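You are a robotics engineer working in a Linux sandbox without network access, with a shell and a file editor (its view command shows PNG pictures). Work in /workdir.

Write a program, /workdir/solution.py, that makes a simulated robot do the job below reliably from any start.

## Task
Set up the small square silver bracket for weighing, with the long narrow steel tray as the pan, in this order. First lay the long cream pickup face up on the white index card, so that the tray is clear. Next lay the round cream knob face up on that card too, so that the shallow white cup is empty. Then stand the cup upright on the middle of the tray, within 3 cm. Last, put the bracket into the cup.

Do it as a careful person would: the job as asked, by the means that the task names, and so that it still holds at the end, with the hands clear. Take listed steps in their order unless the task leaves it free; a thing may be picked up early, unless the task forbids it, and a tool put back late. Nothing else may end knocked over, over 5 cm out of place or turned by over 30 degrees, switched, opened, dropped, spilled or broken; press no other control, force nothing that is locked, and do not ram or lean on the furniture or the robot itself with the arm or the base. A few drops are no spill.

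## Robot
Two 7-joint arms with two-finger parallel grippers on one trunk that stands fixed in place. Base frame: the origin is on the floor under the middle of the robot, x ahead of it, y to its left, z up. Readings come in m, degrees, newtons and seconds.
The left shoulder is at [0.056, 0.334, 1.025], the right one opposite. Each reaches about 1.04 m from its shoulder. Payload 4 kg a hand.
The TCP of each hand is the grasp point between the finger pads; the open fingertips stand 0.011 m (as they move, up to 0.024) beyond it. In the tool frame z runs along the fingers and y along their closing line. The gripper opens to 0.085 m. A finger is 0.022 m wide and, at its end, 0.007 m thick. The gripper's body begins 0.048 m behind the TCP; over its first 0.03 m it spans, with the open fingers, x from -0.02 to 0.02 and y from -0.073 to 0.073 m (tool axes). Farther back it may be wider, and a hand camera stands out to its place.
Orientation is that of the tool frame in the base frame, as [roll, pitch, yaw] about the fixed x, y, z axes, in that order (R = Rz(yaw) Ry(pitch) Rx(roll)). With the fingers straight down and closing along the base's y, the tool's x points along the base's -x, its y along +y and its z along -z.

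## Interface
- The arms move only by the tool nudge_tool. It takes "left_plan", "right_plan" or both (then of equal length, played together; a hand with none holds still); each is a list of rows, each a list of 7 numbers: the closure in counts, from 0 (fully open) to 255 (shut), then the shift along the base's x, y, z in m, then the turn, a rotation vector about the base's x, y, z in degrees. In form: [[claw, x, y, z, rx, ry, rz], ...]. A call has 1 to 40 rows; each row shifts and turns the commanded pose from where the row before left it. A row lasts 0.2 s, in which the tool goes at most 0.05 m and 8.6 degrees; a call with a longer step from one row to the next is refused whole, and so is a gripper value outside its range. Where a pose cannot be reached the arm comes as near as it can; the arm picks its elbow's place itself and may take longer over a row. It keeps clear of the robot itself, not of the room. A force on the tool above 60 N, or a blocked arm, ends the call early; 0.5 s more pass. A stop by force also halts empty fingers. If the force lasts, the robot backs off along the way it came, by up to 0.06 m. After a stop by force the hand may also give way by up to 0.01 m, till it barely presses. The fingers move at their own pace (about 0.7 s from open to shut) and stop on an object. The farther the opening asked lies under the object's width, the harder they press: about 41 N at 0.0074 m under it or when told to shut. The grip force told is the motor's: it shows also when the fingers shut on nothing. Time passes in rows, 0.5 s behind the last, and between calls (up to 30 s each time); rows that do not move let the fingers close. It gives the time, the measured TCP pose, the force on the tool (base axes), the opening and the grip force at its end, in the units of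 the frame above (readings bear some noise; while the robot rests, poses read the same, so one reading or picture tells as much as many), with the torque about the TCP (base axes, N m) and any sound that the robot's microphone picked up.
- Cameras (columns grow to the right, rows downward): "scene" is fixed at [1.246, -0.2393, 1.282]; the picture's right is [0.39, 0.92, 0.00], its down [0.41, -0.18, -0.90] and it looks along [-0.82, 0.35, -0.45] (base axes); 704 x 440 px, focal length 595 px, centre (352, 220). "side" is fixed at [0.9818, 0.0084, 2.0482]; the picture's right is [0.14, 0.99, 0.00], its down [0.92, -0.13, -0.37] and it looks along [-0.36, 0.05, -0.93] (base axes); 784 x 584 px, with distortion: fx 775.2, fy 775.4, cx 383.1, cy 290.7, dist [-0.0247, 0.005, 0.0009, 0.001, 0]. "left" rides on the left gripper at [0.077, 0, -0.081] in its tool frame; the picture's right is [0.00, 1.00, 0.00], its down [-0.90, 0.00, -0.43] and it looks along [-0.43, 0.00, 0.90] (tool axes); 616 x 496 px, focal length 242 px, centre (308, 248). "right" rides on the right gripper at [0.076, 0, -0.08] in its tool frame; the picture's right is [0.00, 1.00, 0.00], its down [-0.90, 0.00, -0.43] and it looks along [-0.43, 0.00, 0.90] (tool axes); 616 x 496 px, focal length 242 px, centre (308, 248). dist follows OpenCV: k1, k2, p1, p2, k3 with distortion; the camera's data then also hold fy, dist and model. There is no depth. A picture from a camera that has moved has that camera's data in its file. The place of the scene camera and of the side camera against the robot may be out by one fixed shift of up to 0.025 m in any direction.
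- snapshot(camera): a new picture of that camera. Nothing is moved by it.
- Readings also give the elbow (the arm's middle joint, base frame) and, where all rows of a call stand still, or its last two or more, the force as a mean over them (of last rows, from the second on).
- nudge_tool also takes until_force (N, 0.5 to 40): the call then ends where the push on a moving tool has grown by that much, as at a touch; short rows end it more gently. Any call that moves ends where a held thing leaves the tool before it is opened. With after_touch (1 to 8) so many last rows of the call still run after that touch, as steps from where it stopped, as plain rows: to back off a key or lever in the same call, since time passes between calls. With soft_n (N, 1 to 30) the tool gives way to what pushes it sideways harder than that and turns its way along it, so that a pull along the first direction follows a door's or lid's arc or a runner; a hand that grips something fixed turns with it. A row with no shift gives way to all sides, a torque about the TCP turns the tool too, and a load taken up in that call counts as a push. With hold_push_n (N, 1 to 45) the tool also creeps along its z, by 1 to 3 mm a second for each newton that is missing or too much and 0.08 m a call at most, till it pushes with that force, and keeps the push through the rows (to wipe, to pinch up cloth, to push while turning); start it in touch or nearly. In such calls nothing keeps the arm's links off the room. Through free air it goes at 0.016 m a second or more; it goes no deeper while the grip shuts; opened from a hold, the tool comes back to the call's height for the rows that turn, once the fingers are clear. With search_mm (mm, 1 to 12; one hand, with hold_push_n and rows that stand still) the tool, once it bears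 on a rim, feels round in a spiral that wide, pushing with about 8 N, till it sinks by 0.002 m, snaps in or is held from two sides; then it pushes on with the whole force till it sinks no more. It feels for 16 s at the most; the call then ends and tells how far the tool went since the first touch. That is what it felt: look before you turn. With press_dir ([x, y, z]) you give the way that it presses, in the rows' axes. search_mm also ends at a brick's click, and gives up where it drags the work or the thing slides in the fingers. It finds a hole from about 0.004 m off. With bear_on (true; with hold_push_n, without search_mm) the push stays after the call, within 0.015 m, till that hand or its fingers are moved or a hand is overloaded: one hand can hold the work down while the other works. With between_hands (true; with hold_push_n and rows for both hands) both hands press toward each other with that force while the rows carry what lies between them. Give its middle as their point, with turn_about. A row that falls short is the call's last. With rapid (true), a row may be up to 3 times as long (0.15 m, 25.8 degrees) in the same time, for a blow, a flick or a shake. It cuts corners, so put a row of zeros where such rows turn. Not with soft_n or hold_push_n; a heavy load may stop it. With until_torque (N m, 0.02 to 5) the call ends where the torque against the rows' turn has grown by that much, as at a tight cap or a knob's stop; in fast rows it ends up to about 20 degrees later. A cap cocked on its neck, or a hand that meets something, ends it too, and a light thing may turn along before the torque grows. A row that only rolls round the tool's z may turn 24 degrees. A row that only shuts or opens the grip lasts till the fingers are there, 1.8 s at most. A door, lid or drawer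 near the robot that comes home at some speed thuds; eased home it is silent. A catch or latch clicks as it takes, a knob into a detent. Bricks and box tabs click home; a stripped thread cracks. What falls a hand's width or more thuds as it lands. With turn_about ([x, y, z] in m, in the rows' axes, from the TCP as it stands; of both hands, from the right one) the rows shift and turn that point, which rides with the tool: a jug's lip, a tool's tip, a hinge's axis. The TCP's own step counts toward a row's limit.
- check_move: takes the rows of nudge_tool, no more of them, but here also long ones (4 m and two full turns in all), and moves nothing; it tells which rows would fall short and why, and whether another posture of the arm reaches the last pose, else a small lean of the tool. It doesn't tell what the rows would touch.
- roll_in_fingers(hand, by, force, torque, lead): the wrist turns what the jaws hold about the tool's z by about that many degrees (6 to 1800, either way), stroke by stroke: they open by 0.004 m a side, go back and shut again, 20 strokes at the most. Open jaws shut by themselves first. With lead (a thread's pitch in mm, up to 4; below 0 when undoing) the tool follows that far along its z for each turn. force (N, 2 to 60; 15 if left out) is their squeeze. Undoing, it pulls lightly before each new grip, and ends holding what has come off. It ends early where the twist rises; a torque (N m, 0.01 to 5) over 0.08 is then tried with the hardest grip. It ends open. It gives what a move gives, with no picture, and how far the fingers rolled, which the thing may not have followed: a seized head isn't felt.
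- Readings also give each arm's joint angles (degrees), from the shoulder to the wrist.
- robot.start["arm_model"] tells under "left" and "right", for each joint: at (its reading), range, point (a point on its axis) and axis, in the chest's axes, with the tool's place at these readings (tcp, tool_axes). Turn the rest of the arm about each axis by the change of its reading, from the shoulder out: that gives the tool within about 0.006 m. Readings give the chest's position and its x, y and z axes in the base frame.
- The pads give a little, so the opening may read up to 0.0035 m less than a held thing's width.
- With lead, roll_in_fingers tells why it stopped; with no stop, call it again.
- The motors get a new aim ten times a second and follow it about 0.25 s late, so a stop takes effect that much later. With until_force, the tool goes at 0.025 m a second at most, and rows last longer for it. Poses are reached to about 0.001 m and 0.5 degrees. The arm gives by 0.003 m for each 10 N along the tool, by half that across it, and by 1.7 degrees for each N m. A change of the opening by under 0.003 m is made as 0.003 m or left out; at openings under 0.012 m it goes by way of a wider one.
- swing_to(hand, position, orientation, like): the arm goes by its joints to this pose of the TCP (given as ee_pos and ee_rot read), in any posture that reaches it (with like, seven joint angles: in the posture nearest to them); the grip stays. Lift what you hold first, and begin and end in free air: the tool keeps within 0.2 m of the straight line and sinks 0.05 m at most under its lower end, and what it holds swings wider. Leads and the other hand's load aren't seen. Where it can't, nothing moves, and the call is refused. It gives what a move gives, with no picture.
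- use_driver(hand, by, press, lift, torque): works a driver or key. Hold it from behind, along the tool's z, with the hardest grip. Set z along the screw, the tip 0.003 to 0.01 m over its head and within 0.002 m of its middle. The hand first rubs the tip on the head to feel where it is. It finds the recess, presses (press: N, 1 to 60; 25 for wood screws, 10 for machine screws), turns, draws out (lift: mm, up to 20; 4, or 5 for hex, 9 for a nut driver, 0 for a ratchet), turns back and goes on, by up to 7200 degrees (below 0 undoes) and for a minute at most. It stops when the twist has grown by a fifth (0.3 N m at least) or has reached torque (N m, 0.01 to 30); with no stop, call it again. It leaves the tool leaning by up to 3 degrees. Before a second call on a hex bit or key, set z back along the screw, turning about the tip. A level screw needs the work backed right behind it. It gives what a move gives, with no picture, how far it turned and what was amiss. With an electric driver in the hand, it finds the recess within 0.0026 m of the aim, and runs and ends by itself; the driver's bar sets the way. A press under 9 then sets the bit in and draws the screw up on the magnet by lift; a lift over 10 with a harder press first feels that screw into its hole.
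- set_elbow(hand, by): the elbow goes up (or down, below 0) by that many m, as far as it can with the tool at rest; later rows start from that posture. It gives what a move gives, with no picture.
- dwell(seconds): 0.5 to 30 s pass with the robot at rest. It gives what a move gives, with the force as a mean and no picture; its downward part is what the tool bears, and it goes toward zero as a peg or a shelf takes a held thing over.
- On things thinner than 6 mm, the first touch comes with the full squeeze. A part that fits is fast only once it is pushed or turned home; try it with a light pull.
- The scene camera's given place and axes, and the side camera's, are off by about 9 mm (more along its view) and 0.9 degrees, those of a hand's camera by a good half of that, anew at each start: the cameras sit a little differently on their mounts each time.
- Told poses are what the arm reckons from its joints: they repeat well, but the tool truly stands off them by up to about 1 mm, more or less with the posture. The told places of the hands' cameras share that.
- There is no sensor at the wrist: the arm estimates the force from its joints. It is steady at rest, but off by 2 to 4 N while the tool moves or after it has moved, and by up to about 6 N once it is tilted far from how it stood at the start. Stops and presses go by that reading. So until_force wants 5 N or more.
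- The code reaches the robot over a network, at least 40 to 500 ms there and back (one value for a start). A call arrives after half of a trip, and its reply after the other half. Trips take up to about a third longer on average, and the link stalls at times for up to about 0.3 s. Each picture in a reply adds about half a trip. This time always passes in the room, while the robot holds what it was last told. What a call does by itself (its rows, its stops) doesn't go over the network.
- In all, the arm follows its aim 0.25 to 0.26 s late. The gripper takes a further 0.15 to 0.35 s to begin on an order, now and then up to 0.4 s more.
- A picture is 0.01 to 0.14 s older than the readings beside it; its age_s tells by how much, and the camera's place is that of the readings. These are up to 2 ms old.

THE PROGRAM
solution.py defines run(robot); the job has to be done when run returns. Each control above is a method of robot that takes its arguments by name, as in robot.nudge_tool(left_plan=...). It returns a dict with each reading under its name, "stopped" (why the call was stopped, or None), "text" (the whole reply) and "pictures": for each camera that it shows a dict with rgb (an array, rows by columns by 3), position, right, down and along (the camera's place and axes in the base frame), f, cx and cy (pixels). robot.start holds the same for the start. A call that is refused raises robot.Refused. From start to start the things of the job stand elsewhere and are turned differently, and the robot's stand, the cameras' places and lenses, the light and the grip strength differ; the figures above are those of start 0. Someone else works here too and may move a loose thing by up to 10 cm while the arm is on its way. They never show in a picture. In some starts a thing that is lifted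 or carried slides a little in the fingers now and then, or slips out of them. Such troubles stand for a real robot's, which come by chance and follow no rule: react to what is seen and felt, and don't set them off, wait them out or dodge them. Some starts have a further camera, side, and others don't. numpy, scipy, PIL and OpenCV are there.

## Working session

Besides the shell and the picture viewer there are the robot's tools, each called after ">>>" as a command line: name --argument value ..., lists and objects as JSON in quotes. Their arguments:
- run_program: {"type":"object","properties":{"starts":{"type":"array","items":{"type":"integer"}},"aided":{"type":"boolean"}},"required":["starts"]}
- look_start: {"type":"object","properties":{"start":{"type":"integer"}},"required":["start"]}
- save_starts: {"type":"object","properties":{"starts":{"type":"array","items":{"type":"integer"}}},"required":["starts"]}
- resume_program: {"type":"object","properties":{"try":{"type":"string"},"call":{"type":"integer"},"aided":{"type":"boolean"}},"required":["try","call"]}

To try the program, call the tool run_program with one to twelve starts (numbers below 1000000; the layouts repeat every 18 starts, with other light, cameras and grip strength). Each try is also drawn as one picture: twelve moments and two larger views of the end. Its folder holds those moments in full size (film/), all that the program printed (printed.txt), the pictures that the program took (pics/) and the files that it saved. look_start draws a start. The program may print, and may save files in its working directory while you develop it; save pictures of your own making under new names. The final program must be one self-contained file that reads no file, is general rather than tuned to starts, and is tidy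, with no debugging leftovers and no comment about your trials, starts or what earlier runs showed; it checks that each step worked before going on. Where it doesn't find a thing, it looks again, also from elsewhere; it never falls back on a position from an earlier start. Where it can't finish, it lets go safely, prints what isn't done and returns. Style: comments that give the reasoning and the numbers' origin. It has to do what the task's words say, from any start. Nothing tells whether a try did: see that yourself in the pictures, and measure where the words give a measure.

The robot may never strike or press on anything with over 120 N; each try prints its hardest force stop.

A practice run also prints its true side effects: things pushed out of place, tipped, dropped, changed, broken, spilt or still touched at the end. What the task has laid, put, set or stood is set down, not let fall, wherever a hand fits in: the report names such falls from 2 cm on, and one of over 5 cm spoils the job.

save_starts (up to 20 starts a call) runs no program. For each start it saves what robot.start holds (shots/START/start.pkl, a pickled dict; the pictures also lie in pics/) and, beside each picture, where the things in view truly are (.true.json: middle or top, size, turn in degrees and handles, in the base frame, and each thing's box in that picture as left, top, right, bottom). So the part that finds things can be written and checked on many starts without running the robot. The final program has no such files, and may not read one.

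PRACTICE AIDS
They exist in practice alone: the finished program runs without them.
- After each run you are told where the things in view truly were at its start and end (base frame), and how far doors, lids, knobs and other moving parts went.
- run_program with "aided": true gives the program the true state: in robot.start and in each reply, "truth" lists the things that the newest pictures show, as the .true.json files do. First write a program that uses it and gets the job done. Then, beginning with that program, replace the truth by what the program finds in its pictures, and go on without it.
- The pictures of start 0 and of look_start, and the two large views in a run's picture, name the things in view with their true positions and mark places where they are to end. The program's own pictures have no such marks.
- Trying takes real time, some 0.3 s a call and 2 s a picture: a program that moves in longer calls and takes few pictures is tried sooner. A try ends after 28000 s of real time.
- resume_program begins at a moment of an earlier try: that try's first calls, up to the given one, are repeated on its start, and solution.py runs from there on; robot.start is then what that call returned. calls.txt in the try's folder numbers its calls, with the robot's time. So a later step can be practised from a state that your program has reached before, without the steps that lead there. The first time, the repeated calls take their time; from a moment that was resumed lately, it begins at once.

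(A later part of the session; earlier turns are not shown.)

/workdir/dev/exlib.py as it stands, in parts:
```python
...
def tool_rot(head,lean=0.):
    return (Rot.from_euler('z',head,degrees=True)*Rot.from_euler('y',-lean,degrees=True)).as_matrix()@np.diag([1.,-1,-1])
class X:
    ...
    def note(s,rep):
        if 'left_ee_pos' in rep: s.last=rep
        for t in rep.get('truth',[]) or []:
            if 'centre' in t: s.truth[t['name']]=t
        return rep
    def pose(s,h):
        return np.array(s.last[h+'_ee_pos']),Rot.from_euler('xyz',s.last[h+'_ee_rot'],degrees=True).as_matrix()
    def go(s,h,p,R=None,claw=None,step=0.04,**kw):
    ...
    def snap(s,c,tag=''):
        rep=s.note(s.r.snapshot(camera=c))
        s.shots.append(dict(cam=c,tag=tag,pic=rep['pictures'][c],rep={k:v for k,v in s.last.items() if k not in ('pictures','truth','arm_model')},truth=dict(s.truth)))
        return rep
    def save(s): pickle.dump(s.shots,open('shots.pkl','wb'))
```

View /workdir/runs/005_start0/film.png

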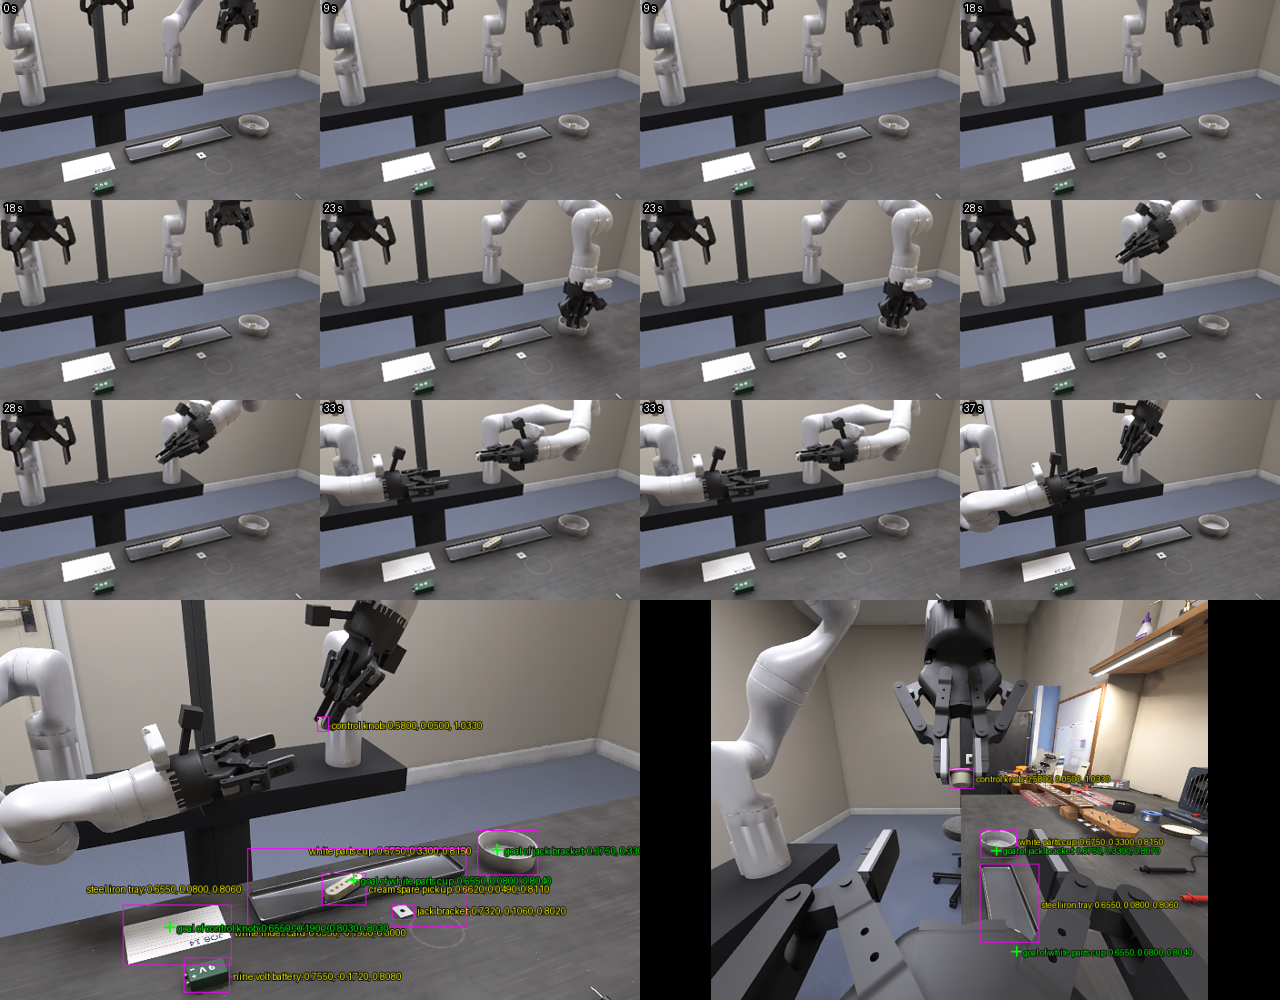

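```bash
cd /workdir
cat dev/exlib.py > solution.py; cat >> solution.py <<'E'
def both(x,tl,tr):
    plans={}
    n=1
    for h,(p,R) in (('left',tl),('right',tr)):
        p0,R0=x.pose(h); d=np.array(p)-p0; rv=Rot.from_matrix(R@R0.T).as_rotvec(degrees=True)
        plans[h]=(d,rv); n=max(n,math.ceil(np.linalg.norm(d)/.04),math.ceil(np.linalg.norm(rv)/8))
    rows={h+'_plan':[[0,*(d/n).tolist(),*(rv/n).tolist()]]*n+[[0,0,0,0,0,0,0]] for h,(d,rv) in plans.items()}
    rep=x.note(x.r.nudge_tool(**rows))
    if rep['stopped']: print(rep['stopped'])
def run(robot):
    import builtins,io,contextlib
    x=X(robot)
    for c in robot.start['pictures']:
        x.shots.append(dict(cam=c,tag='start',pic=robot.start['pictures'][c],rep={k:v for k,v in robot.start.items() if k not in ('pictures','truth')},truth=dict(x.truth)))
    for h,sg in (('left',1),('right',-1)):
        R=tool_rot(0,25)
        rep=x.note(robot.swing_to(hand=h,position=[0.62,sg*0.22,1.08],orientation=Rot.from_matrix(R).as_euler('xyz',degrees=True).tolist(),like=[0,20,0,90,0,50,0]))
    for (px,py,pz,hd,ln) in ((0.62,0.22,1.08,0,25),(0.66,0.16,1.02,-70,25),(0.66,0.22,1.0,-10,5),(0.66,0.2,1.02,70,15),(0.60,0.18,1.02,-10,45)):
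        both(x,([px,py,pz],tool_rot(hd,ln)),([px,-py,pz],tool_rot(-hd,ln)))
        x.snap('left','cal'); x.snap('right','cal')
    T=x.truth
    both(x,([.55,.4,1.08],tool_rot(0,10)),([.55,-.4,1.08],tool_rot(0,10)))
    with contextlib.redirect_stdout(io.StringIO()):
      for name in ('white parts cup','cream spare pickup','jack bracket','white index card'):
        c=np.array(T[name]['centre']); h='left' if c[1]>0 else 'right'; sg=1 if h=='left' else -1
        d=c[:2]-[0.06,sg*0.33]; az=math.degrees(math.atan2(d[1],d[0])); ln=float(np.clip((np.linalg.norm(d)-0.68)*200,0,30))
        hd=az if name!='cream spare pickup' else -sg*80
        R=tool_rot(hd,ln)
        x.go(h,np.array([c[0],c[1],0.83])-0.08*R[:,2],R); x.snap(h,name)
        x.go(h,[.55,sg*.4,1.08],tool_rot(0,10))
    x.save()
E
```

```text
(no output)
```

>>> run_program --starts '[1,2,3,4,16,17]' --aided true

```text
start 1: the program ran to its end; ended at 69 s after 30 calls; force stops 0; side effects: none; picture: runs/006_start1/film.png
truly, at the start (base frame, m): cream spare pickup middle [0.656, 0.128, 0.811], turned 91.0 degrees; white index card middle [0.655, -0.24, 0.8], turned -90.0 degrees; control knob middle [0.675, 0.28, 0.81], turned -90.0 degrees; white parts cup middle [0.675, 0.28, 0.815], turned -90.0 degrees; steel iron tray top [0.655, 0.03, 0.804], turned -90.0 degrees; jack bracket middle [0.764, 0.069, 0.802], turned -128.0 degrees; steel iron tray middle [0.655, 0.03, 0.806], turned -90.0 degrees; nine volt battery middle [0.755, -0.222, 0.808], turned -90.0 degrees
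truly, at the end (base frame, m): cream spare pickup middle [0.656, 0.128, 0.811], turned 91.0 degrees; white index card middle [0.655, -0.24, 0.8], turned -90.0 degrees; control knob middle [0.675, 0.28, 0.81], turned -90.0 degrees; white parts cup middle [0.675, 0.28, 0.815], turned -90.0 degrees; steel iron tray top [0.655, 0.03, 0.804], turned -90.0 degrees; jack bracket middle [0.764, 0.069, 0.802], turned -128.0 degrees; nine volt battery middle [0.755, -0.222, 0.808], turned -90.0 degrees
truly, parts that move: third tuning peg turns from 0 (shut) to 360 (open) degrees: 0 at the start, 0 to 0 on the way, 0 at the end; second tuning peg turns from 0 (shut) to 360 (open) degrees: 0 at the start, 0 to 0 on the way, 0 at the end; third string post turns from 0 (shut) to 360 (open) degrees: 0 at the start, 0 to 0 on the way, 0 at the end; second string post turns from 0 (shut) to 360 (open) degrees: 0 at the start, 0 to 0 on the way, 0 at the end; first tuning peg turns from 0 (shut) to 360 (open) degrees: 0 at the start, 0 to 0 on the way, 0 at the end; sixth string post turns from 0 (shut) to 360 (open) degrees: -0 at the start, -0 to -0 on the way, -0 at the end; first string post turns from 0 (shut) to 360 (open) degrees: 0 at the start, 0 to 0 on the way, 0 at the end; fifth string post turns from 0 (shut) to 360 (open) degrees: -0 at the start, -0 to -0 on the way, -0 at the end

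start 2: the program ran to its end; ended at 57 s after 30 calls; force stops 0; side effects: none; picture: runs/006_start2/film.png
truly, at the start (base frame, m): cream spare pickup middle [0.655, -0.1, 0.811], turned -90.0 degrees; white index card middle [0.655, -0.29, 0.8], turned -90.0 degrees; control knob middle [0.675, 0.23, 0.81], turned -90.0 degrees; white parts cup middle [0.675, 0.23, 0.815], turned -90.0 degrees; steel iron tray top [0.655, -0.02, 0.804], turned -90.0 degrees; jack bracket middle [0.76, -0.197, 0.802], turned -7.0 degrees; nine volt battery middle [0.755, -0.272, 0.808], turned -90.0 degrees; steel iron tray middle [0.655, -0.02, 0.806], turned -90.0 degrees
truly, at the end (base frame, m): cream spare pickup middle [0.655, -0.1, 0.811], turned -90.0 degrees; white index card middle [0.655, -0.29, 0.8], turned -90.0 degrees; control knob middle [0.675, 0.23, 0.81], turned -90.0 degrees; white parts cup middle [0.675, 0.23, 0.815], turned -90.0 degrees; steel iron tray top [0.655, -0.02, 0.804], turned -90.0 degrees; jack bracket middle [0.76, -0.197, 0.802], turned -7.0 degrees; nine volt battery middle [0.755, -0.272, 0.808], turned -90.0 degrees; rubber stamp middle [0.9, -0.51, 0.839], turned -90.0 degrees
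truly, parts that move: third tuning peg turns from 0 (shut) to 360 (open) degrees: 0 at the start, 0 to 0 on the way, 0 at the end; second tuning peg turns from 0 (shut) to 360 (open) degrees: 0 at the start, 0 to 0 on the way, 0 at the end; first tuning peg turns from 0 (shut) to 360 (open) degrees: 0 at the start, 0 to 0 on the way, 0 at the end; third string post turns from 0 (shut) to 360 (open) degrees: 0 at the start, 0 to 0 on the way, 0 at the end; second string post turns from 0 (shut) to 360 (open) degrees: 0 at the start, 0 to 0 on the way, 0 at the end; first string post turns from 0 (shut) to 360 (open) degrees: 0 at the start, 0 to 0 on the way, 0 at the end; sixth string post turns from 0 (shut) to 360 (open) degrees: -0 at the start, -0 to -0 on the way, -0 at the end; fifth string post turns from 0 (shut) to 360 (open) degrees: -0 at the start, -0 to -0 on the way, -0 at the end

start 3: the program ran to its end; ended at 53 s after 30 calls; force stops 0; side effects: none; picture: runs/006_start3/film.png
truly, at the start (base frame, m): cream spare pickup middle [0.558, 0.066, 0.811], turned -108.0 degrees; white index card middle [0.555, -0.24, 0.8], turned -90.0 degrees; control knob middle [0.575, 0.28, 0.81], turned -90.0 degrees; white parts cup middle [0.575, 0.28, 0.815], turned -90.0 degrees; steel iron tray top [0.555, 0.03, 0.804], turned -90.0 degrees; jack bracket middle [0.676, -0.15, 0.802], turned 79.0 degrees; steel iron tray middle [0.555, 0.03, 0.806], turned -90.0 degrees; nine volt battery middle [0.655, -0.222, 0.808], turned -90.0 degrees
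truly, at the end (base frame, m): cream spare pickup middle [0.558, 0.066, 0.811], turned -108.0 degrees; white index card middle [0.555, -0.24, 0.8], turned -90.0 degrees; control knob middle [0.575, 0.28, 0.81], turned -90.0 degrees; white parts cup middle [0.575, 0.28, 0.815], turned -90.0 degrees; steel iron tray top [0.555, 0.03, 0.804], turned -90.0 degrees; jack bracket middle [0.676, -0.15, 0.802], turned 79.0 degrees; nine volt battery middle [0.655, -0.222, 0.808], turned -90.0 degrees; rubber stamp middle [0.8, -0.46, 0.839], turned -90.0 degrees; second tuning peg middle [0.849, 0.351, 0.833], turned to 0.0 degrees (shut 0.0, open 360.0); ink pad lid middle [0.785, -0.565, 0.814], turned to -0.0 degrees (shut 0.0, open 115.0); third tuning peg middle [0.848, 0.317, 0.833], turned to 0.0 degrees (shut 0.0, open 360.0); black ink pad middle [0.787, -0.565, 0.806], turned -90.0 degrees; maple finish sample middle [0.87, -0.28, 0.806], turned -86.0 degrees
truly, parts that move: third tuning peg turns from 0 (shut) to 360 (open) degrees: 0 at the start, 0 to 0 on the way, 0 at the end; second tuning peg turns from 0 (shut) to 360 (open) degrees: 0 at the start, 0 to 0 on the way, 0 at the end; first tuning peg turns from 0 (shut) to 360 (open) degrees: 0 at the start, 0 to 0 on the way, 0 at the end; third string post turns from 0 (shut) to 360 (open) degrees: 0 at the start, 0 to 0 on the way, 0 at the end; second string post turns from 0 (shut) to 360 (open) degrees: 0 at the start, 0 to 0 on the way, 0 at the end; first string post turns from 0 (shut) to 360 (open) degrees: 0 at the start, 0 to 0 on the way, 0 at the end; sixth string post turns from 0 (shut) to 360 (open) degrees: -0 at the start, -0 to -0 on the way, -0 at the end; fifth string post turns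 from 0 (shut) to 360 (open) degrees: -0 at the start, -0 to -0 on the way, -0 at the end

start 4: the program ran to its end; ended at 50 s after 30 calls; force stops 0; side effects: none; picture: runs/006_start4/film.png
truly, at the start (base frame, m): cream spare pickup middle [0.605, 0.067, 0.811], turned 117.0 degrees; white index card middle [0.605, -0.19, 0.8], turned -90.0 degrees; control knob middle [0.625, 0.33, 0.81], turned -90.0 degrees; white parts cup middle [0.625, 0.33, 0.815], turned -90.0 degrees; steel iron tray top [0.605, 0.08, 0.804], turned -90.0 degrees; jack bracket middle [0.65, -0.29, 0.802], turned -114.0 degrees; steel iron tray middle [0.605, 0.08, 0.806], turned -90.0 degrees; nine volt battery middle [0.705, -0.172, 0.808], turned -90.0 degrees
truly, at the end (base frame, m): cream spare pickup middle [0.605, 0.067, 0.811], turned 117.0 degrees; white index card middle [0.605, -0.19, 0.8], turned -90.0 degrees; control knob middle [0.625, 0.33, 0.81], turned -90.0 degrees; white parts cup middle [0.625, 0.33, 0.815], turned -90.0 degrees; steel iron tray top [0.605, 0.08, 0.804], turned -90.0 degrees; jack bracket middle [0.65, -0.29, 0.802], turned -114.0 degrees; nine volt battery middle [0.705, -0.172, 0.808], turned -90.0 degrees; rubber stamp middle [0.85, -0.41, 0.839], turned -90.0 degrees; ink pad lid middle [0.835, -0.515, 0.814], turned to -0.0 degrees (shut 0.0, open 115.0); black ink pad middle [0.837, -0.515, 0.806], turned -90.0 degrees; steel iron tray middle [0.605, 0.08, 0.806], turned -90.0 degrees
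truly, parts that move: third tuning peg turns from 0 (shut) to 360 (open) degrees: 0 at the start, 0 to 0 on the way, 0 at the end; second tuning peg turns from 0 (shut) to 360 (open) degrees: 0 at the start, 0 to 0 on the way, 0 at the end; first tuning peg turns from 0 (shut) to 360 (open) degrees: 0 at the start, 0 to 0 on the way, 0 at the end; third string post turns from 0 (shut) to 360 (open) degrees: 0 at the start, 0 to 0 on the way, 0 at the end; second string post turns from 0 (shut) to 360 (open) degrees: 0 at the start, 0 to 0 on the way, 0 at the end; ink pad lid turns from 0 (shut) to 115 (open) degrees: -0 at the start, -0 to -0 on the way, -0 at the end; first string post turns from 0 (shut) to 360 (open) degrees: 0 at the start, 0 to 0 on the way, 0 at the end; sixth string post turns from 0 (shut) to 360 (open) degrees: -0 at the start, -0 to -0 on the way, -0 at the end

start 16: the program ran to its end; ended at 54 s after 30 calls; force stops 0; side effects: none; picture: runs/006_start16/film.png
truly, at the start (base frame, m): cream spare pickup middle [0.537, -0.002, 0.811], turned 82.0 degrees; white index card middle [0.555, -0.19, 0.8], turned -90.0 degrees; control knob middle [0.575, 0.33, 0.81], turned -90.0 degrees; white parts cup middle [0.575, 0.33, 0.815], turned -90.0 degrees; steel iron tray top [0.555, 0.08, 0.804], turned -90.0 degrees; jack bracket middle [0.697, 0.149, 0.802], turned -54.0 degrees; steel iron tray middle [0.555, 0.08, 0.806], turned -90.0 degrees
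truly, at the end (base frame, m): cream spare pickup middle [0.537, -0.002, 0.811], turned 82.0 degrees; white index card middle [0.555, -0.19, 0.8], turned -90.0 degrees; control knob middle [0.575, 0.33, 0.81], turned -90.0 degrees; white parts cup middle [0.575, 0.33, 0.815], turned -90.0 degrees; steel iron tray top [0.555, 0.08, 0.804], turned -90.0 degrees; jack bracket middle [0.697, 0.149, 0.802], turned -54.0 degrees; rubber stamp middle [0.8, -0.41, 0.839], turned -90.0 degrees; nine volt battery middle [0.655, -0.172, 0.808], turned -90.0 degrees; ink pad lid middle [0.785, -0.515, 0.814], turned to -0.0 degrees (shut 0.0, open 115.0); black ink pad middle [0.787, -0.515, 0.806], turned -90.0 degrees; steel iron tray middle [0.555, 0.08, 0.806], turned -90.0 degrees
truly, parts that move: third tuning peg turns from 0 (shut) to 360 (open) degrees: 0 at the start, 0 to 0 on the way, 0 at the end; second tuning peg turns from 0 (shut) to 360 (open) degrees: 0 at the start, 0 to 0 on the way, 0 at the end; first tuning peg turns from 0 (shut) to 360 (open) degrees: 0 at the start, 0 to 0 on the way, 0 at the end; ink pad lid turns from 0 (shut) to 115 (open) degrees: -0 at the start, -0 to -0 on the way, -0 at the end; third string post turns from 0 (shut) to 360 (open) degrees: 0 at the start, 0 to 0 on the way, 0 at the end; second string post turns from 0 (shut) to 360 (open) degrees: 0 at the start, 0 to 0 on the way, 0 at the end; sixth string post turns from 0 (shut) to 360 (open) degrees: -0 at the start, -0 to -0 on the way, -0 at the end; sixth tuning peg turns from 0 (shut) to 360 (open) degrees: -0 at the start, -0 to -0 on the way, -0 at the end

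start 17: the program ran to its end; ended at 59 s after 30 calls; force stops 0; side effects: none; picture: runs/006_start17/film.png
truly, at the start (base frame, m): cream spare pickup middle [0.713, 0.229, 0.811], turned 84.0 degrees; white index card middle [0.705, -0.14, 0.8], turned -90.0 degrees; control knob middle [0.725, 0.38, 0.81], turned -90.0 degrees; white parts cup middle [0.725, 0.38, 0.815], turned -90.0 degrees; steel iron tray top [0.705, 0.13, 0.804], turned -90.0 degrees; jack bracket middle [0.643, -0.07, 0.802], turned -40.0 degrees
truly, at the end (base frame, m): cream spare pickup middle [0.713, 0.229, 0.811], turned 84.0 degrees; white index card middle [0.705, -0.14, 0.8], turned -90.0 degrees; control knob middle [0.725, 0.38, 0.81], turned -90.0 degrees; white parts cup middle [0.725, 0.38, 0.815], turned -90.0 degrees; steel iron tray top [0.705, 0.13, 0.804], turned -90.0 degrees; jack bracket middle [0.643, -0.07, 0.802], turned -40.0 degrees; steel iron tray middle [0.705, 0.13, 0.806], turned -90.0 degrees
truly, parts that move: ink pad lid turns from 0 (shut) to 115 (open) degrees: -0 at the start, -0 to -0 on the way, -0 at the end; third tuning peg turns from 0 (shut) to 360 (open) degrees: 0 at the start, 0 to 0 on the way, 0 at the end; third string post turns from 0 (shut) to 360 (open) degrees: 0 at the start, 0 to 0 on the way, 0 at the end; second tuning peg turns from 0 (shut) to 360 (open) degrees: 0 at the start, 0 to 0 on the way, 0 at the end; first tuning peg turns from 0 (shut) to 360 (open) degrees: 0 at the start, 0 to 0 on the way, 0 at the end; second string post turns from 0 (shut) to 360 (open) degrees: 0 at the start, 0 to 0 on the way, 0 at the end; first string post turns from 0 (shut) to 360 (open) degrees: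 0 at the start, 0 to 0 on the way, 0 at the end; sixth string post turns from 0 (shut) to 360 (open) degrees: -0 at the start, -0 to -0 on the way, -0 at the end
```

```bash
cd /workdir; mkdir -p src; cat > src/a_head.py <<'E'
"""Set up the bracket for weighing.

The pickup and then the knob go onto the index card, the emptied cup onto the
middle of the tray, and the bracket into the cup.

Everything is found with the two hand cameras, which are first calibrated
against the bench. Each thing is looked at again right before it is gripped,
and each step is checked in a picture; a step that does not hold is redone.

Lengths are in m and angles in degrees, in the robot's base frame.
"""
import itertools
import math
from dataclasses import dataclass, replace

import cv2
import numpy as np
from scipy.optimize import least_squares, minimize
from scipy.spatial.transform import Rotation

HANDS = ("left", "right")
SIDE = {"left": 1, "right": -1}         # sign of y on each hand's side
UP = np.array([0.0, 0.0, 1.0])


class Trouble(Exception):
    """An attempt went wrong; the job goes on from a fresh look."""


def turn2(angle):
    c, s = math.cos(math.radians(angle)), math.sin(math.radians(angle))
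    return np.array([[c, -s], [s, c]])


def wrap(angle, period=360.0):
    return (angle + period / 2) % period - period / 2


def at_height(xy, z):
    xy = np.asarray(xy, float)
    return np.concatenate([xy, np.broadcast_to(np.asarray(z, float)[..., None],
                                               xy.shape[:-1] + (1,))], axis=-1)


# ------------------------------------------------------------------ the gripper

FINGER_HALF_WIDTH = 0.011


def tip_reach(opening):
    """How far the fingertips stand beyond the TCP. They swing forward as they
    close; the table was taken by touching a bench at each opening."""
    return float(np.interp(opening, [0.0, 0.021, 0.031, 0.041, 0.058, 0.085],
                           [0.0224, 0.0224, 0.0217, 0.0206, 0.0178, 0.0092]))


def claw_counts(opening):
    """The closure for an opening: 85.2 mm at 0, and 0.337 mm less a count."""
    return int(np.clip(round((0.0852 - opening) / 0.000337), 0, 255))


def tool_axes(heading, lean):
    """Tool axes (as columns) with a level closing line. The camera's side of
    the hand faces `heading`, and the fingers lean that way from straight down,
    which raises the camera and brings the wrist back toward the shoulder."""
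    turn = Rotation.from_euler("yz", [-lean, heading], degrees=True)
    return turn.as_matrix() * [1.0, -1.0, -1.0]


E
cat > src/b_view.py <<'E'
# ------------------------------------------------------------------ pictures

class View:
    """A hand camera's picture, with the place that it was taken from."""

    def __init__(self, hand, picture, tcp, axes, opening):
        self.hand, self.tcp, self.axes, self.opening = hand, tcp, axes, opening
        self.rgb = np.ascontiguousarray(picture["rgb"])
        self.grey = cv2.cvtColor(self.rgb, cv2.COLOR_RGB2GRAY).astype(np.float32)
        self.f = picture["f"]
        # OpenCV counts from the first pixel's middle, the camera from its corner.
        self.centre = np.array([picture["cx"], picture["cy"]]) - 0.5
        self.told_eye = np.array(picture["position"], float)
        self.told_frame = np.array([picture[k] for k in ("right", "down", "along")], float).T
        self.correct(np.zeros(6))

    def placed(self, mount):
        """The camera's place and axes, given its mount's error: a shift and a
        turn (radians), both in the camera's own axes."""
        return (self.told_eye + self.told_frame @ mount[:3],
                self.told_frame @ cv2.Rodrigues(np.array(mount[3:]))[0])

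    def correct(self, mount):
        self.eye, self.frame = self.placed(mount)
        self.open_sight = self._beside_gripper()

    def pixels(self, points):
        local = (points - self.eye) @ self.frame
        return self.centre + self.f * local[..., :2] / np.maximum(local[..., 2:], 1e-3)

    def _beside_gripper(self):
        """1 where the picture shows the room, 0 where it shows the hand."""
        mask = np.ones(self.grey.shape, np.uint8)
        tip, gap = tip_reach(self.opening), self.opening / 2
        # Cross-sections (z, inner y, outer y, half width) from a fingertip back
        # to the gripper's body, 1 to 2 mm larger than the parts.
        cuts = [(tip + 0.003, gap - 0.001, gap + 0.010, 0.012),
                (tip - 0.018, gap - 0.001, gap + 0.016, 0.013),
                (tip - 0.040, gap - 0.002, gap + 0.030, 0.018),
                (-0.050, 0.0, 0.075, 0.022), (-0.075, 0.0, 0.075, 0.040)]
        for sign, pair in itertools.product((1, -1), zip(cuts, cuts[1:])):
            corners = np.array([(x, sign * y, z) for z, inner, outer, half in pair
                                for y in (inner, outer) for x in (half, -half)])
            outline = np.clip(self.pixels(self.tcp + corners @ self.axes.T), -5000, 5000)
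            cv2.fillConvexPoly(mask, cv2.convexHull(outline.astype(np.int32)), 0)
        return mask

    def from_above(self, grid, z, image=None):
        """The picture redrawn on a level grid at height z, and where it is valid."""
        uv = self.pixels(at_height(grid.points, z)).astype(np.float32)
        image = self.grey if image is None else image
        return (cv2.remap(image, uv, None, cv2.INTER_LINEAR, borderMode=cv2.BORDER_REPLICATE),
                cv2.remap(self.open_sight, uv, None, cv2.INTER_NEAREST) > 0)


class Grid:
    """A level raster around a point; rows run along x and columns along y."""

    def __init__(self, middle, half_size, cell):
        self.cell = cell
        half = np.ceil(np.broadcast_to(half_size, 2) / cell).astype(int)
        self.origin = np.asarray(middle, float) - half * cell
        self.shape = tuple(2 * half + 1)
        self.points = self.place(np.moveaxis(np.indices(self.shape), 0, -1))

    def place(self, index):
        return self.origin + np.asarray(index) * self.cell


def blur(image, sigma):
    return cv2.GaussianBlur(image, (0, 0), sigma)


def shrink(mask, cells):
    return cv2.erode(mask.astype(np.uint8), np.ones((2 * cells + 1,) * 2, np.uint8),
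                     borderValue=0) > 0


# ------------------------------------------------------------------ calibration

# The stretch in front of the robot that the hands can see and, in part, reach.
BENCH_MIDDLE, BENCH_HALF_SIZE = (0.72, 0.0), (0.32, 0.62)


def texture(view, grid, z):
    """Fine detail of the plane at height z, whatever the exposure."""
    image, valid = view.from_above(grid, z)
    image = np.log(image + 20)
    return blur(image, 1.0) - blur(image, 4.0), valid


def rough_bench_height(views):
    """The height at which the redrawn pictures agree best. The cells are as
    coarse as the cameras' errors, so that those do not matter yet."""
    grid = Grid(BENCH_MIDDLE, BENCH_HALF_SIZE, 0.006)

    def agreement(z):
        layers = np.array([np.clip(detail, -0.1, 0.1) * shrink(valid, 3)
                           for detail, valid in (texture(v, grid, z) for v in views)])
        return (layers.sum(0) ** 2).sum() / (layers ** 2).sum()

    # The bench lies somewhere under the fingertips of the lowest view.
    lowest = min(v.tcp[2] for v in views)
    return max(np.arange(lowest - 0.45, lowest - 0.04, 0.008), key=agreement)


def matched_spots(views, z, cell, search):
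    """Spots of the bench seen in two views: (first, second, ray, ray) for each
    pair of views, with the rays in the cameras' axes."""
    grid, patch = Grid(BENCH_MIDDLE, BENCH_HALF_SIZE, cell), 8
    layers = [texture(v, grid, z) for v in views]
    usable = [shrink(valid, patch + search) for _, valid in layers]
    pairs = []
    for i, first in enumerate(views):
        corners = cv2.goodFeaturesToTrack(layers[i][0], 150, 1e-4, 12, blockSize=7,
                                          mask=usable[i].astype(np.uint8))
        corners = [] if corners is None else corners[:, 0, ::-1].astype(int)
        for j in range(i + 1, len(views)):
            found = []
            for r, c in corners:
                if not usable[j][r, c]:
                    continue
                wide = patch + search
                fit = cv2.matchTemplate(
                    layers[j][0][r - wide:r + wide + 1, c - wide:c + wide + 1],
                    layers[i][0][r - patch:r + patch + 1, c - patch:c + patch + 1],
                    cv2.TM_CCOEFF_NORMED)
                a, b = np.unravel_index(fit.argmax(), fit.shape)
                if fit[a, b] > 0.6 and 0 < a < 2 * search and 0 < b < 2 * search:
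                    found.append([(r, c), (r - search + a + summit(fit[a - 1:a + 2, b]),
                                           c - search + b + summit(fit[a, b - 1:b + 2]))])
            if found:
                spots = at_height(grid.place(found), z)
                pairs.append((first, views[j], (spots[:, 0] - first.eye) @ first.frame,
                              (spots[:, 1] - views[j].eye) @ views[j].frame))
    return pairs


def summit(three):
    """Offset of the top of the parabola through three samples."""
    return 0.5 * (three[2] - three[0]) / max(2 * three[1] - three[0] - three[2], 1e-9)


def calibrate(views):
    """Each hand camera's mount error and the bench's height: the values with
    which rays to one spot from different poses meet on one level plane.
    Returns them with the number of spots that agree to 1 mm."""
    guess = np.append(np.zeros(12), rough_bench_height(views))
    # The mounts are known to about 5 mm and 0.5 degrees.
    spread = np.tile([0.005] * 3 + [math.radians(0.5)] * 3, 2)

    def mounts(values):
        return dict(zip(HANDS, values[:12].reshape(2, 6)))

    def gaps(values, pairs):
        placed = {view: view.placed(mounts(values)[view.hand]) for view in views}

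        def landing(view, rays):
            eye, frame = placed[view]
            rays = rays @ frame.T
            return eye[:2] + rays[:, :2] * (values[12] - eye[2]) / rays[:, 2:]

        return np.concatenate([landing(a, ray_a) - landing(b, ray_b)
                               for a, b, ray_a, ray_b in pairs])

    # Coarse to fine. The Cauchy loss sheds spots that lie above the bench or
    # have been moved between two pictures.
    for cell, search, scatter in ((0.003, 10, 0.003), (0.0015, 4, 0.001), (0.0012, 3, 0.0004)):
        pairs = matched_spots(views, guess[12], cell, search)
        if not pairs:
            return mounts(guess), guess[12], 0
        guess = least_squares(
            lambda values: np.append(gaps(values, pairs) / scatter, 0.5 * values[:12] / spread),
            guess, loss="cauchy", x_scale=0.005, max_nfev=40).x
        for view in views:
            view.correct(mounts(guess)[view.hand])
    agreeing = int((np.linalg.norm(gaps(guess, pairs), axis=1) < 0.001).sum())
    return mounts(guess), guess[12], agreeing


E
cat > dev/off.py <<'E'
import pickle,glob,time,sys,os
ns={}
src=''.join(open(f).read() for f in sorted(glob.glob('/workdir/src/*.py')))
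exec(compile(src,'lib','exec'),globals())
np.set_printoptions(precision=2,suppress=True,linewidth=200)
def mkview(s):
    h=s['cam']; r=s['rep']
    v=View(h,s['pic'],np.array(r[h+'_ee_pos']),Rotation.from_euler('xyz',r[h+'_ee_rot'],degrees=True).as_matrix(),r[h+'_opening'])
    v.tag=s['tag']; v.truth=s.get('truth'); return v
def load(run):
    return [mkview(s) for s in pickle.load(open(run+'/shots.pkl','rb')) if s['cam'] in HANDS]
E
cat > dev/t_cal.py <<'E'
exec(open('dev/off.py').read())
ims=[]
for run in sorted(glob.glob('runs/006_*')):
    V=load(run); t=time.time()
    cal=[v for v in V if v.tag=='cal']
    z0=rough_bench_height(cal); t1=time.time()-t
    m,z,n=calibrate(cal)
    print(run,round(z0,3),round(z,4),n,*[(m[h]*[1e3,1e3,1e3,57.3,57.3,57.3]) for h in HANDS],round(t1,1),round(time.time()-t,1))
    print('   mount sd',np.std([v.axes.T@(v.told_eye-v.tcp) for v in V if v.hand=='left' and v.tag!='start'],0)*1000)
    pickle.dump((m,z),open(run+'/cal.pkl','wb'))
    for v in V: v.correct(m[v.hand])
    v=V[-3]; im=v.rgb.copy(); im[v.open_sight==0,0]+=60; ims.append(im)
cv2.imwrite('/tmp/a.jpg',np.vstack([np.hstack(ims[:3]),np.hstack(ims[3:6])])[:,:,::-1])
E
python3 dev/t_cal.py
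```

```text
runs/006_start1 0.806 0.7993 1210 [-1.15  4.48 -8.77 -0.63  0.38  0.25] [ 1.76 -1.11 -0.6   0.02  0.74 -0.41] 0.6 3.6
   mount sd [0.79 0.52 0.29]
runs/006_start16 0.806 0.7999 1073 [ 2.98  1.3   6.33  0.24  0.32 -0.13] [ 2.15 -3.31  8.8   0.08 -0.47 -0.01] 0.7 3.4
   mount sd [0.65 0.37 0.27]
runs/006_start17 0.806 0.7996 1434 [ 1.17  6.27 -4.07 -0.05 -0.07  0.32] [ 3.56 -4.62  7.7   0.25 -0.11 -0.03] 0.5 3.0
   mount sd [0.53 0.92 0.74]
runs/006_start2 0.798 0.7993 798 [-2.28  1.15  2.38  0.3   0.5   1.06] [-6.8  -1.7   6.04  0.39 -0.33 -0.2 ] 0.5 2.9
   mount sd [0.73 0.43 0.54]
runs/006_start3 0.814 0.8003 967 [-2.16  4.36 -5.14  0.04 -0.29  0.29] [ 2.29  3.25 -1.38 -0.2   0.4   0.02] 0.5 2.7
   mount sd [0.62 0.64 0.38]
runs/006_start4 0.797 0.7997 1086 [ 6.65 -5.89 -1.4   0.14  0.12  0.18] [-0.87 -1.97 -2.88  0.38  0.09  0.21] 0.5 2.9
   mount sd [0.56 0.6  0.09]
```

View /tmp/a.jpg

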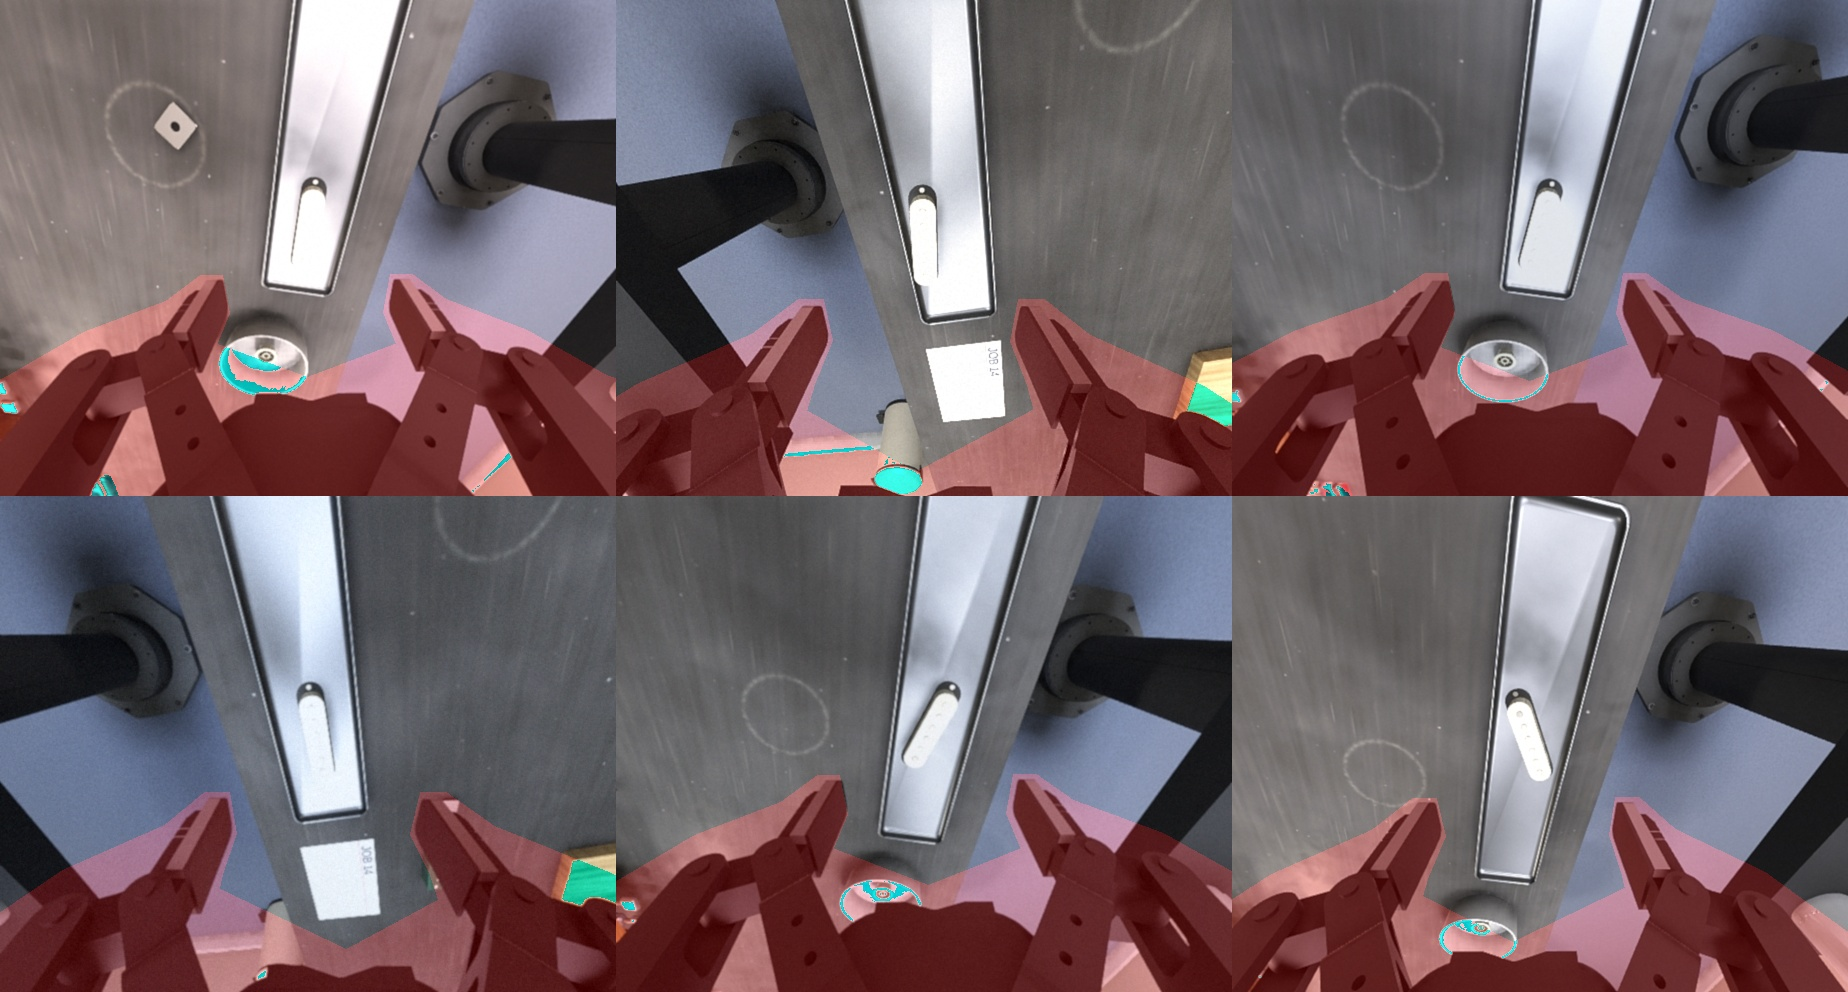

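```bash
cd /workdir; cat >> dev/off.py <<'E'
NAMES={'card':'white index card','tray':'steel iron tray','cup':'white parts cup','knob':'control knob','pickup':'cream spare pickup','bracket':'jack bracket'}
def loadc(run):
    V=load(run); m,z=pickle.load(open(run+'/cal.pkl','rb'))
    for v in V: v.correct(m[v.hand])
    return V,z
def tile(ims,n):
    ims=list(ims)
    while len(ims)%n: ims.append(ims[0]*0)
    return np.vstack([np.hstack(ims[i:i+n]) for i in range(0,len(ims),n)])
E
cat > dev/t_v.py <<'E'
exec(open('dev/off.py').read())
ims=[]
for run in ['runs/006_start1','runs/006_start17','runs/006_start16']:
    V,z=loadc(run); T=V[-1].truth
    for k,hz,dz,cell in (('pickup',0.055,0.019,0.0008),('bracket',0.0275,0.0035,0.0004)):
      for v in V[:2]+V[2:12]+[V[13] if k=='pickup' else V[14]]:
        im,ok=v.from_above(Grid(T[NAMES[k]]['centre'][:2],hz,cell),z+dz,v.rgb); im[~ok]//=3; ims.append(im[:138,:138])
cv2.imwrite('/tmp/a.jpg',tile(ims,13)[:,:,::-1],[1,92])
E
python3 dev/t_v.py
```

```text
(no output)
```

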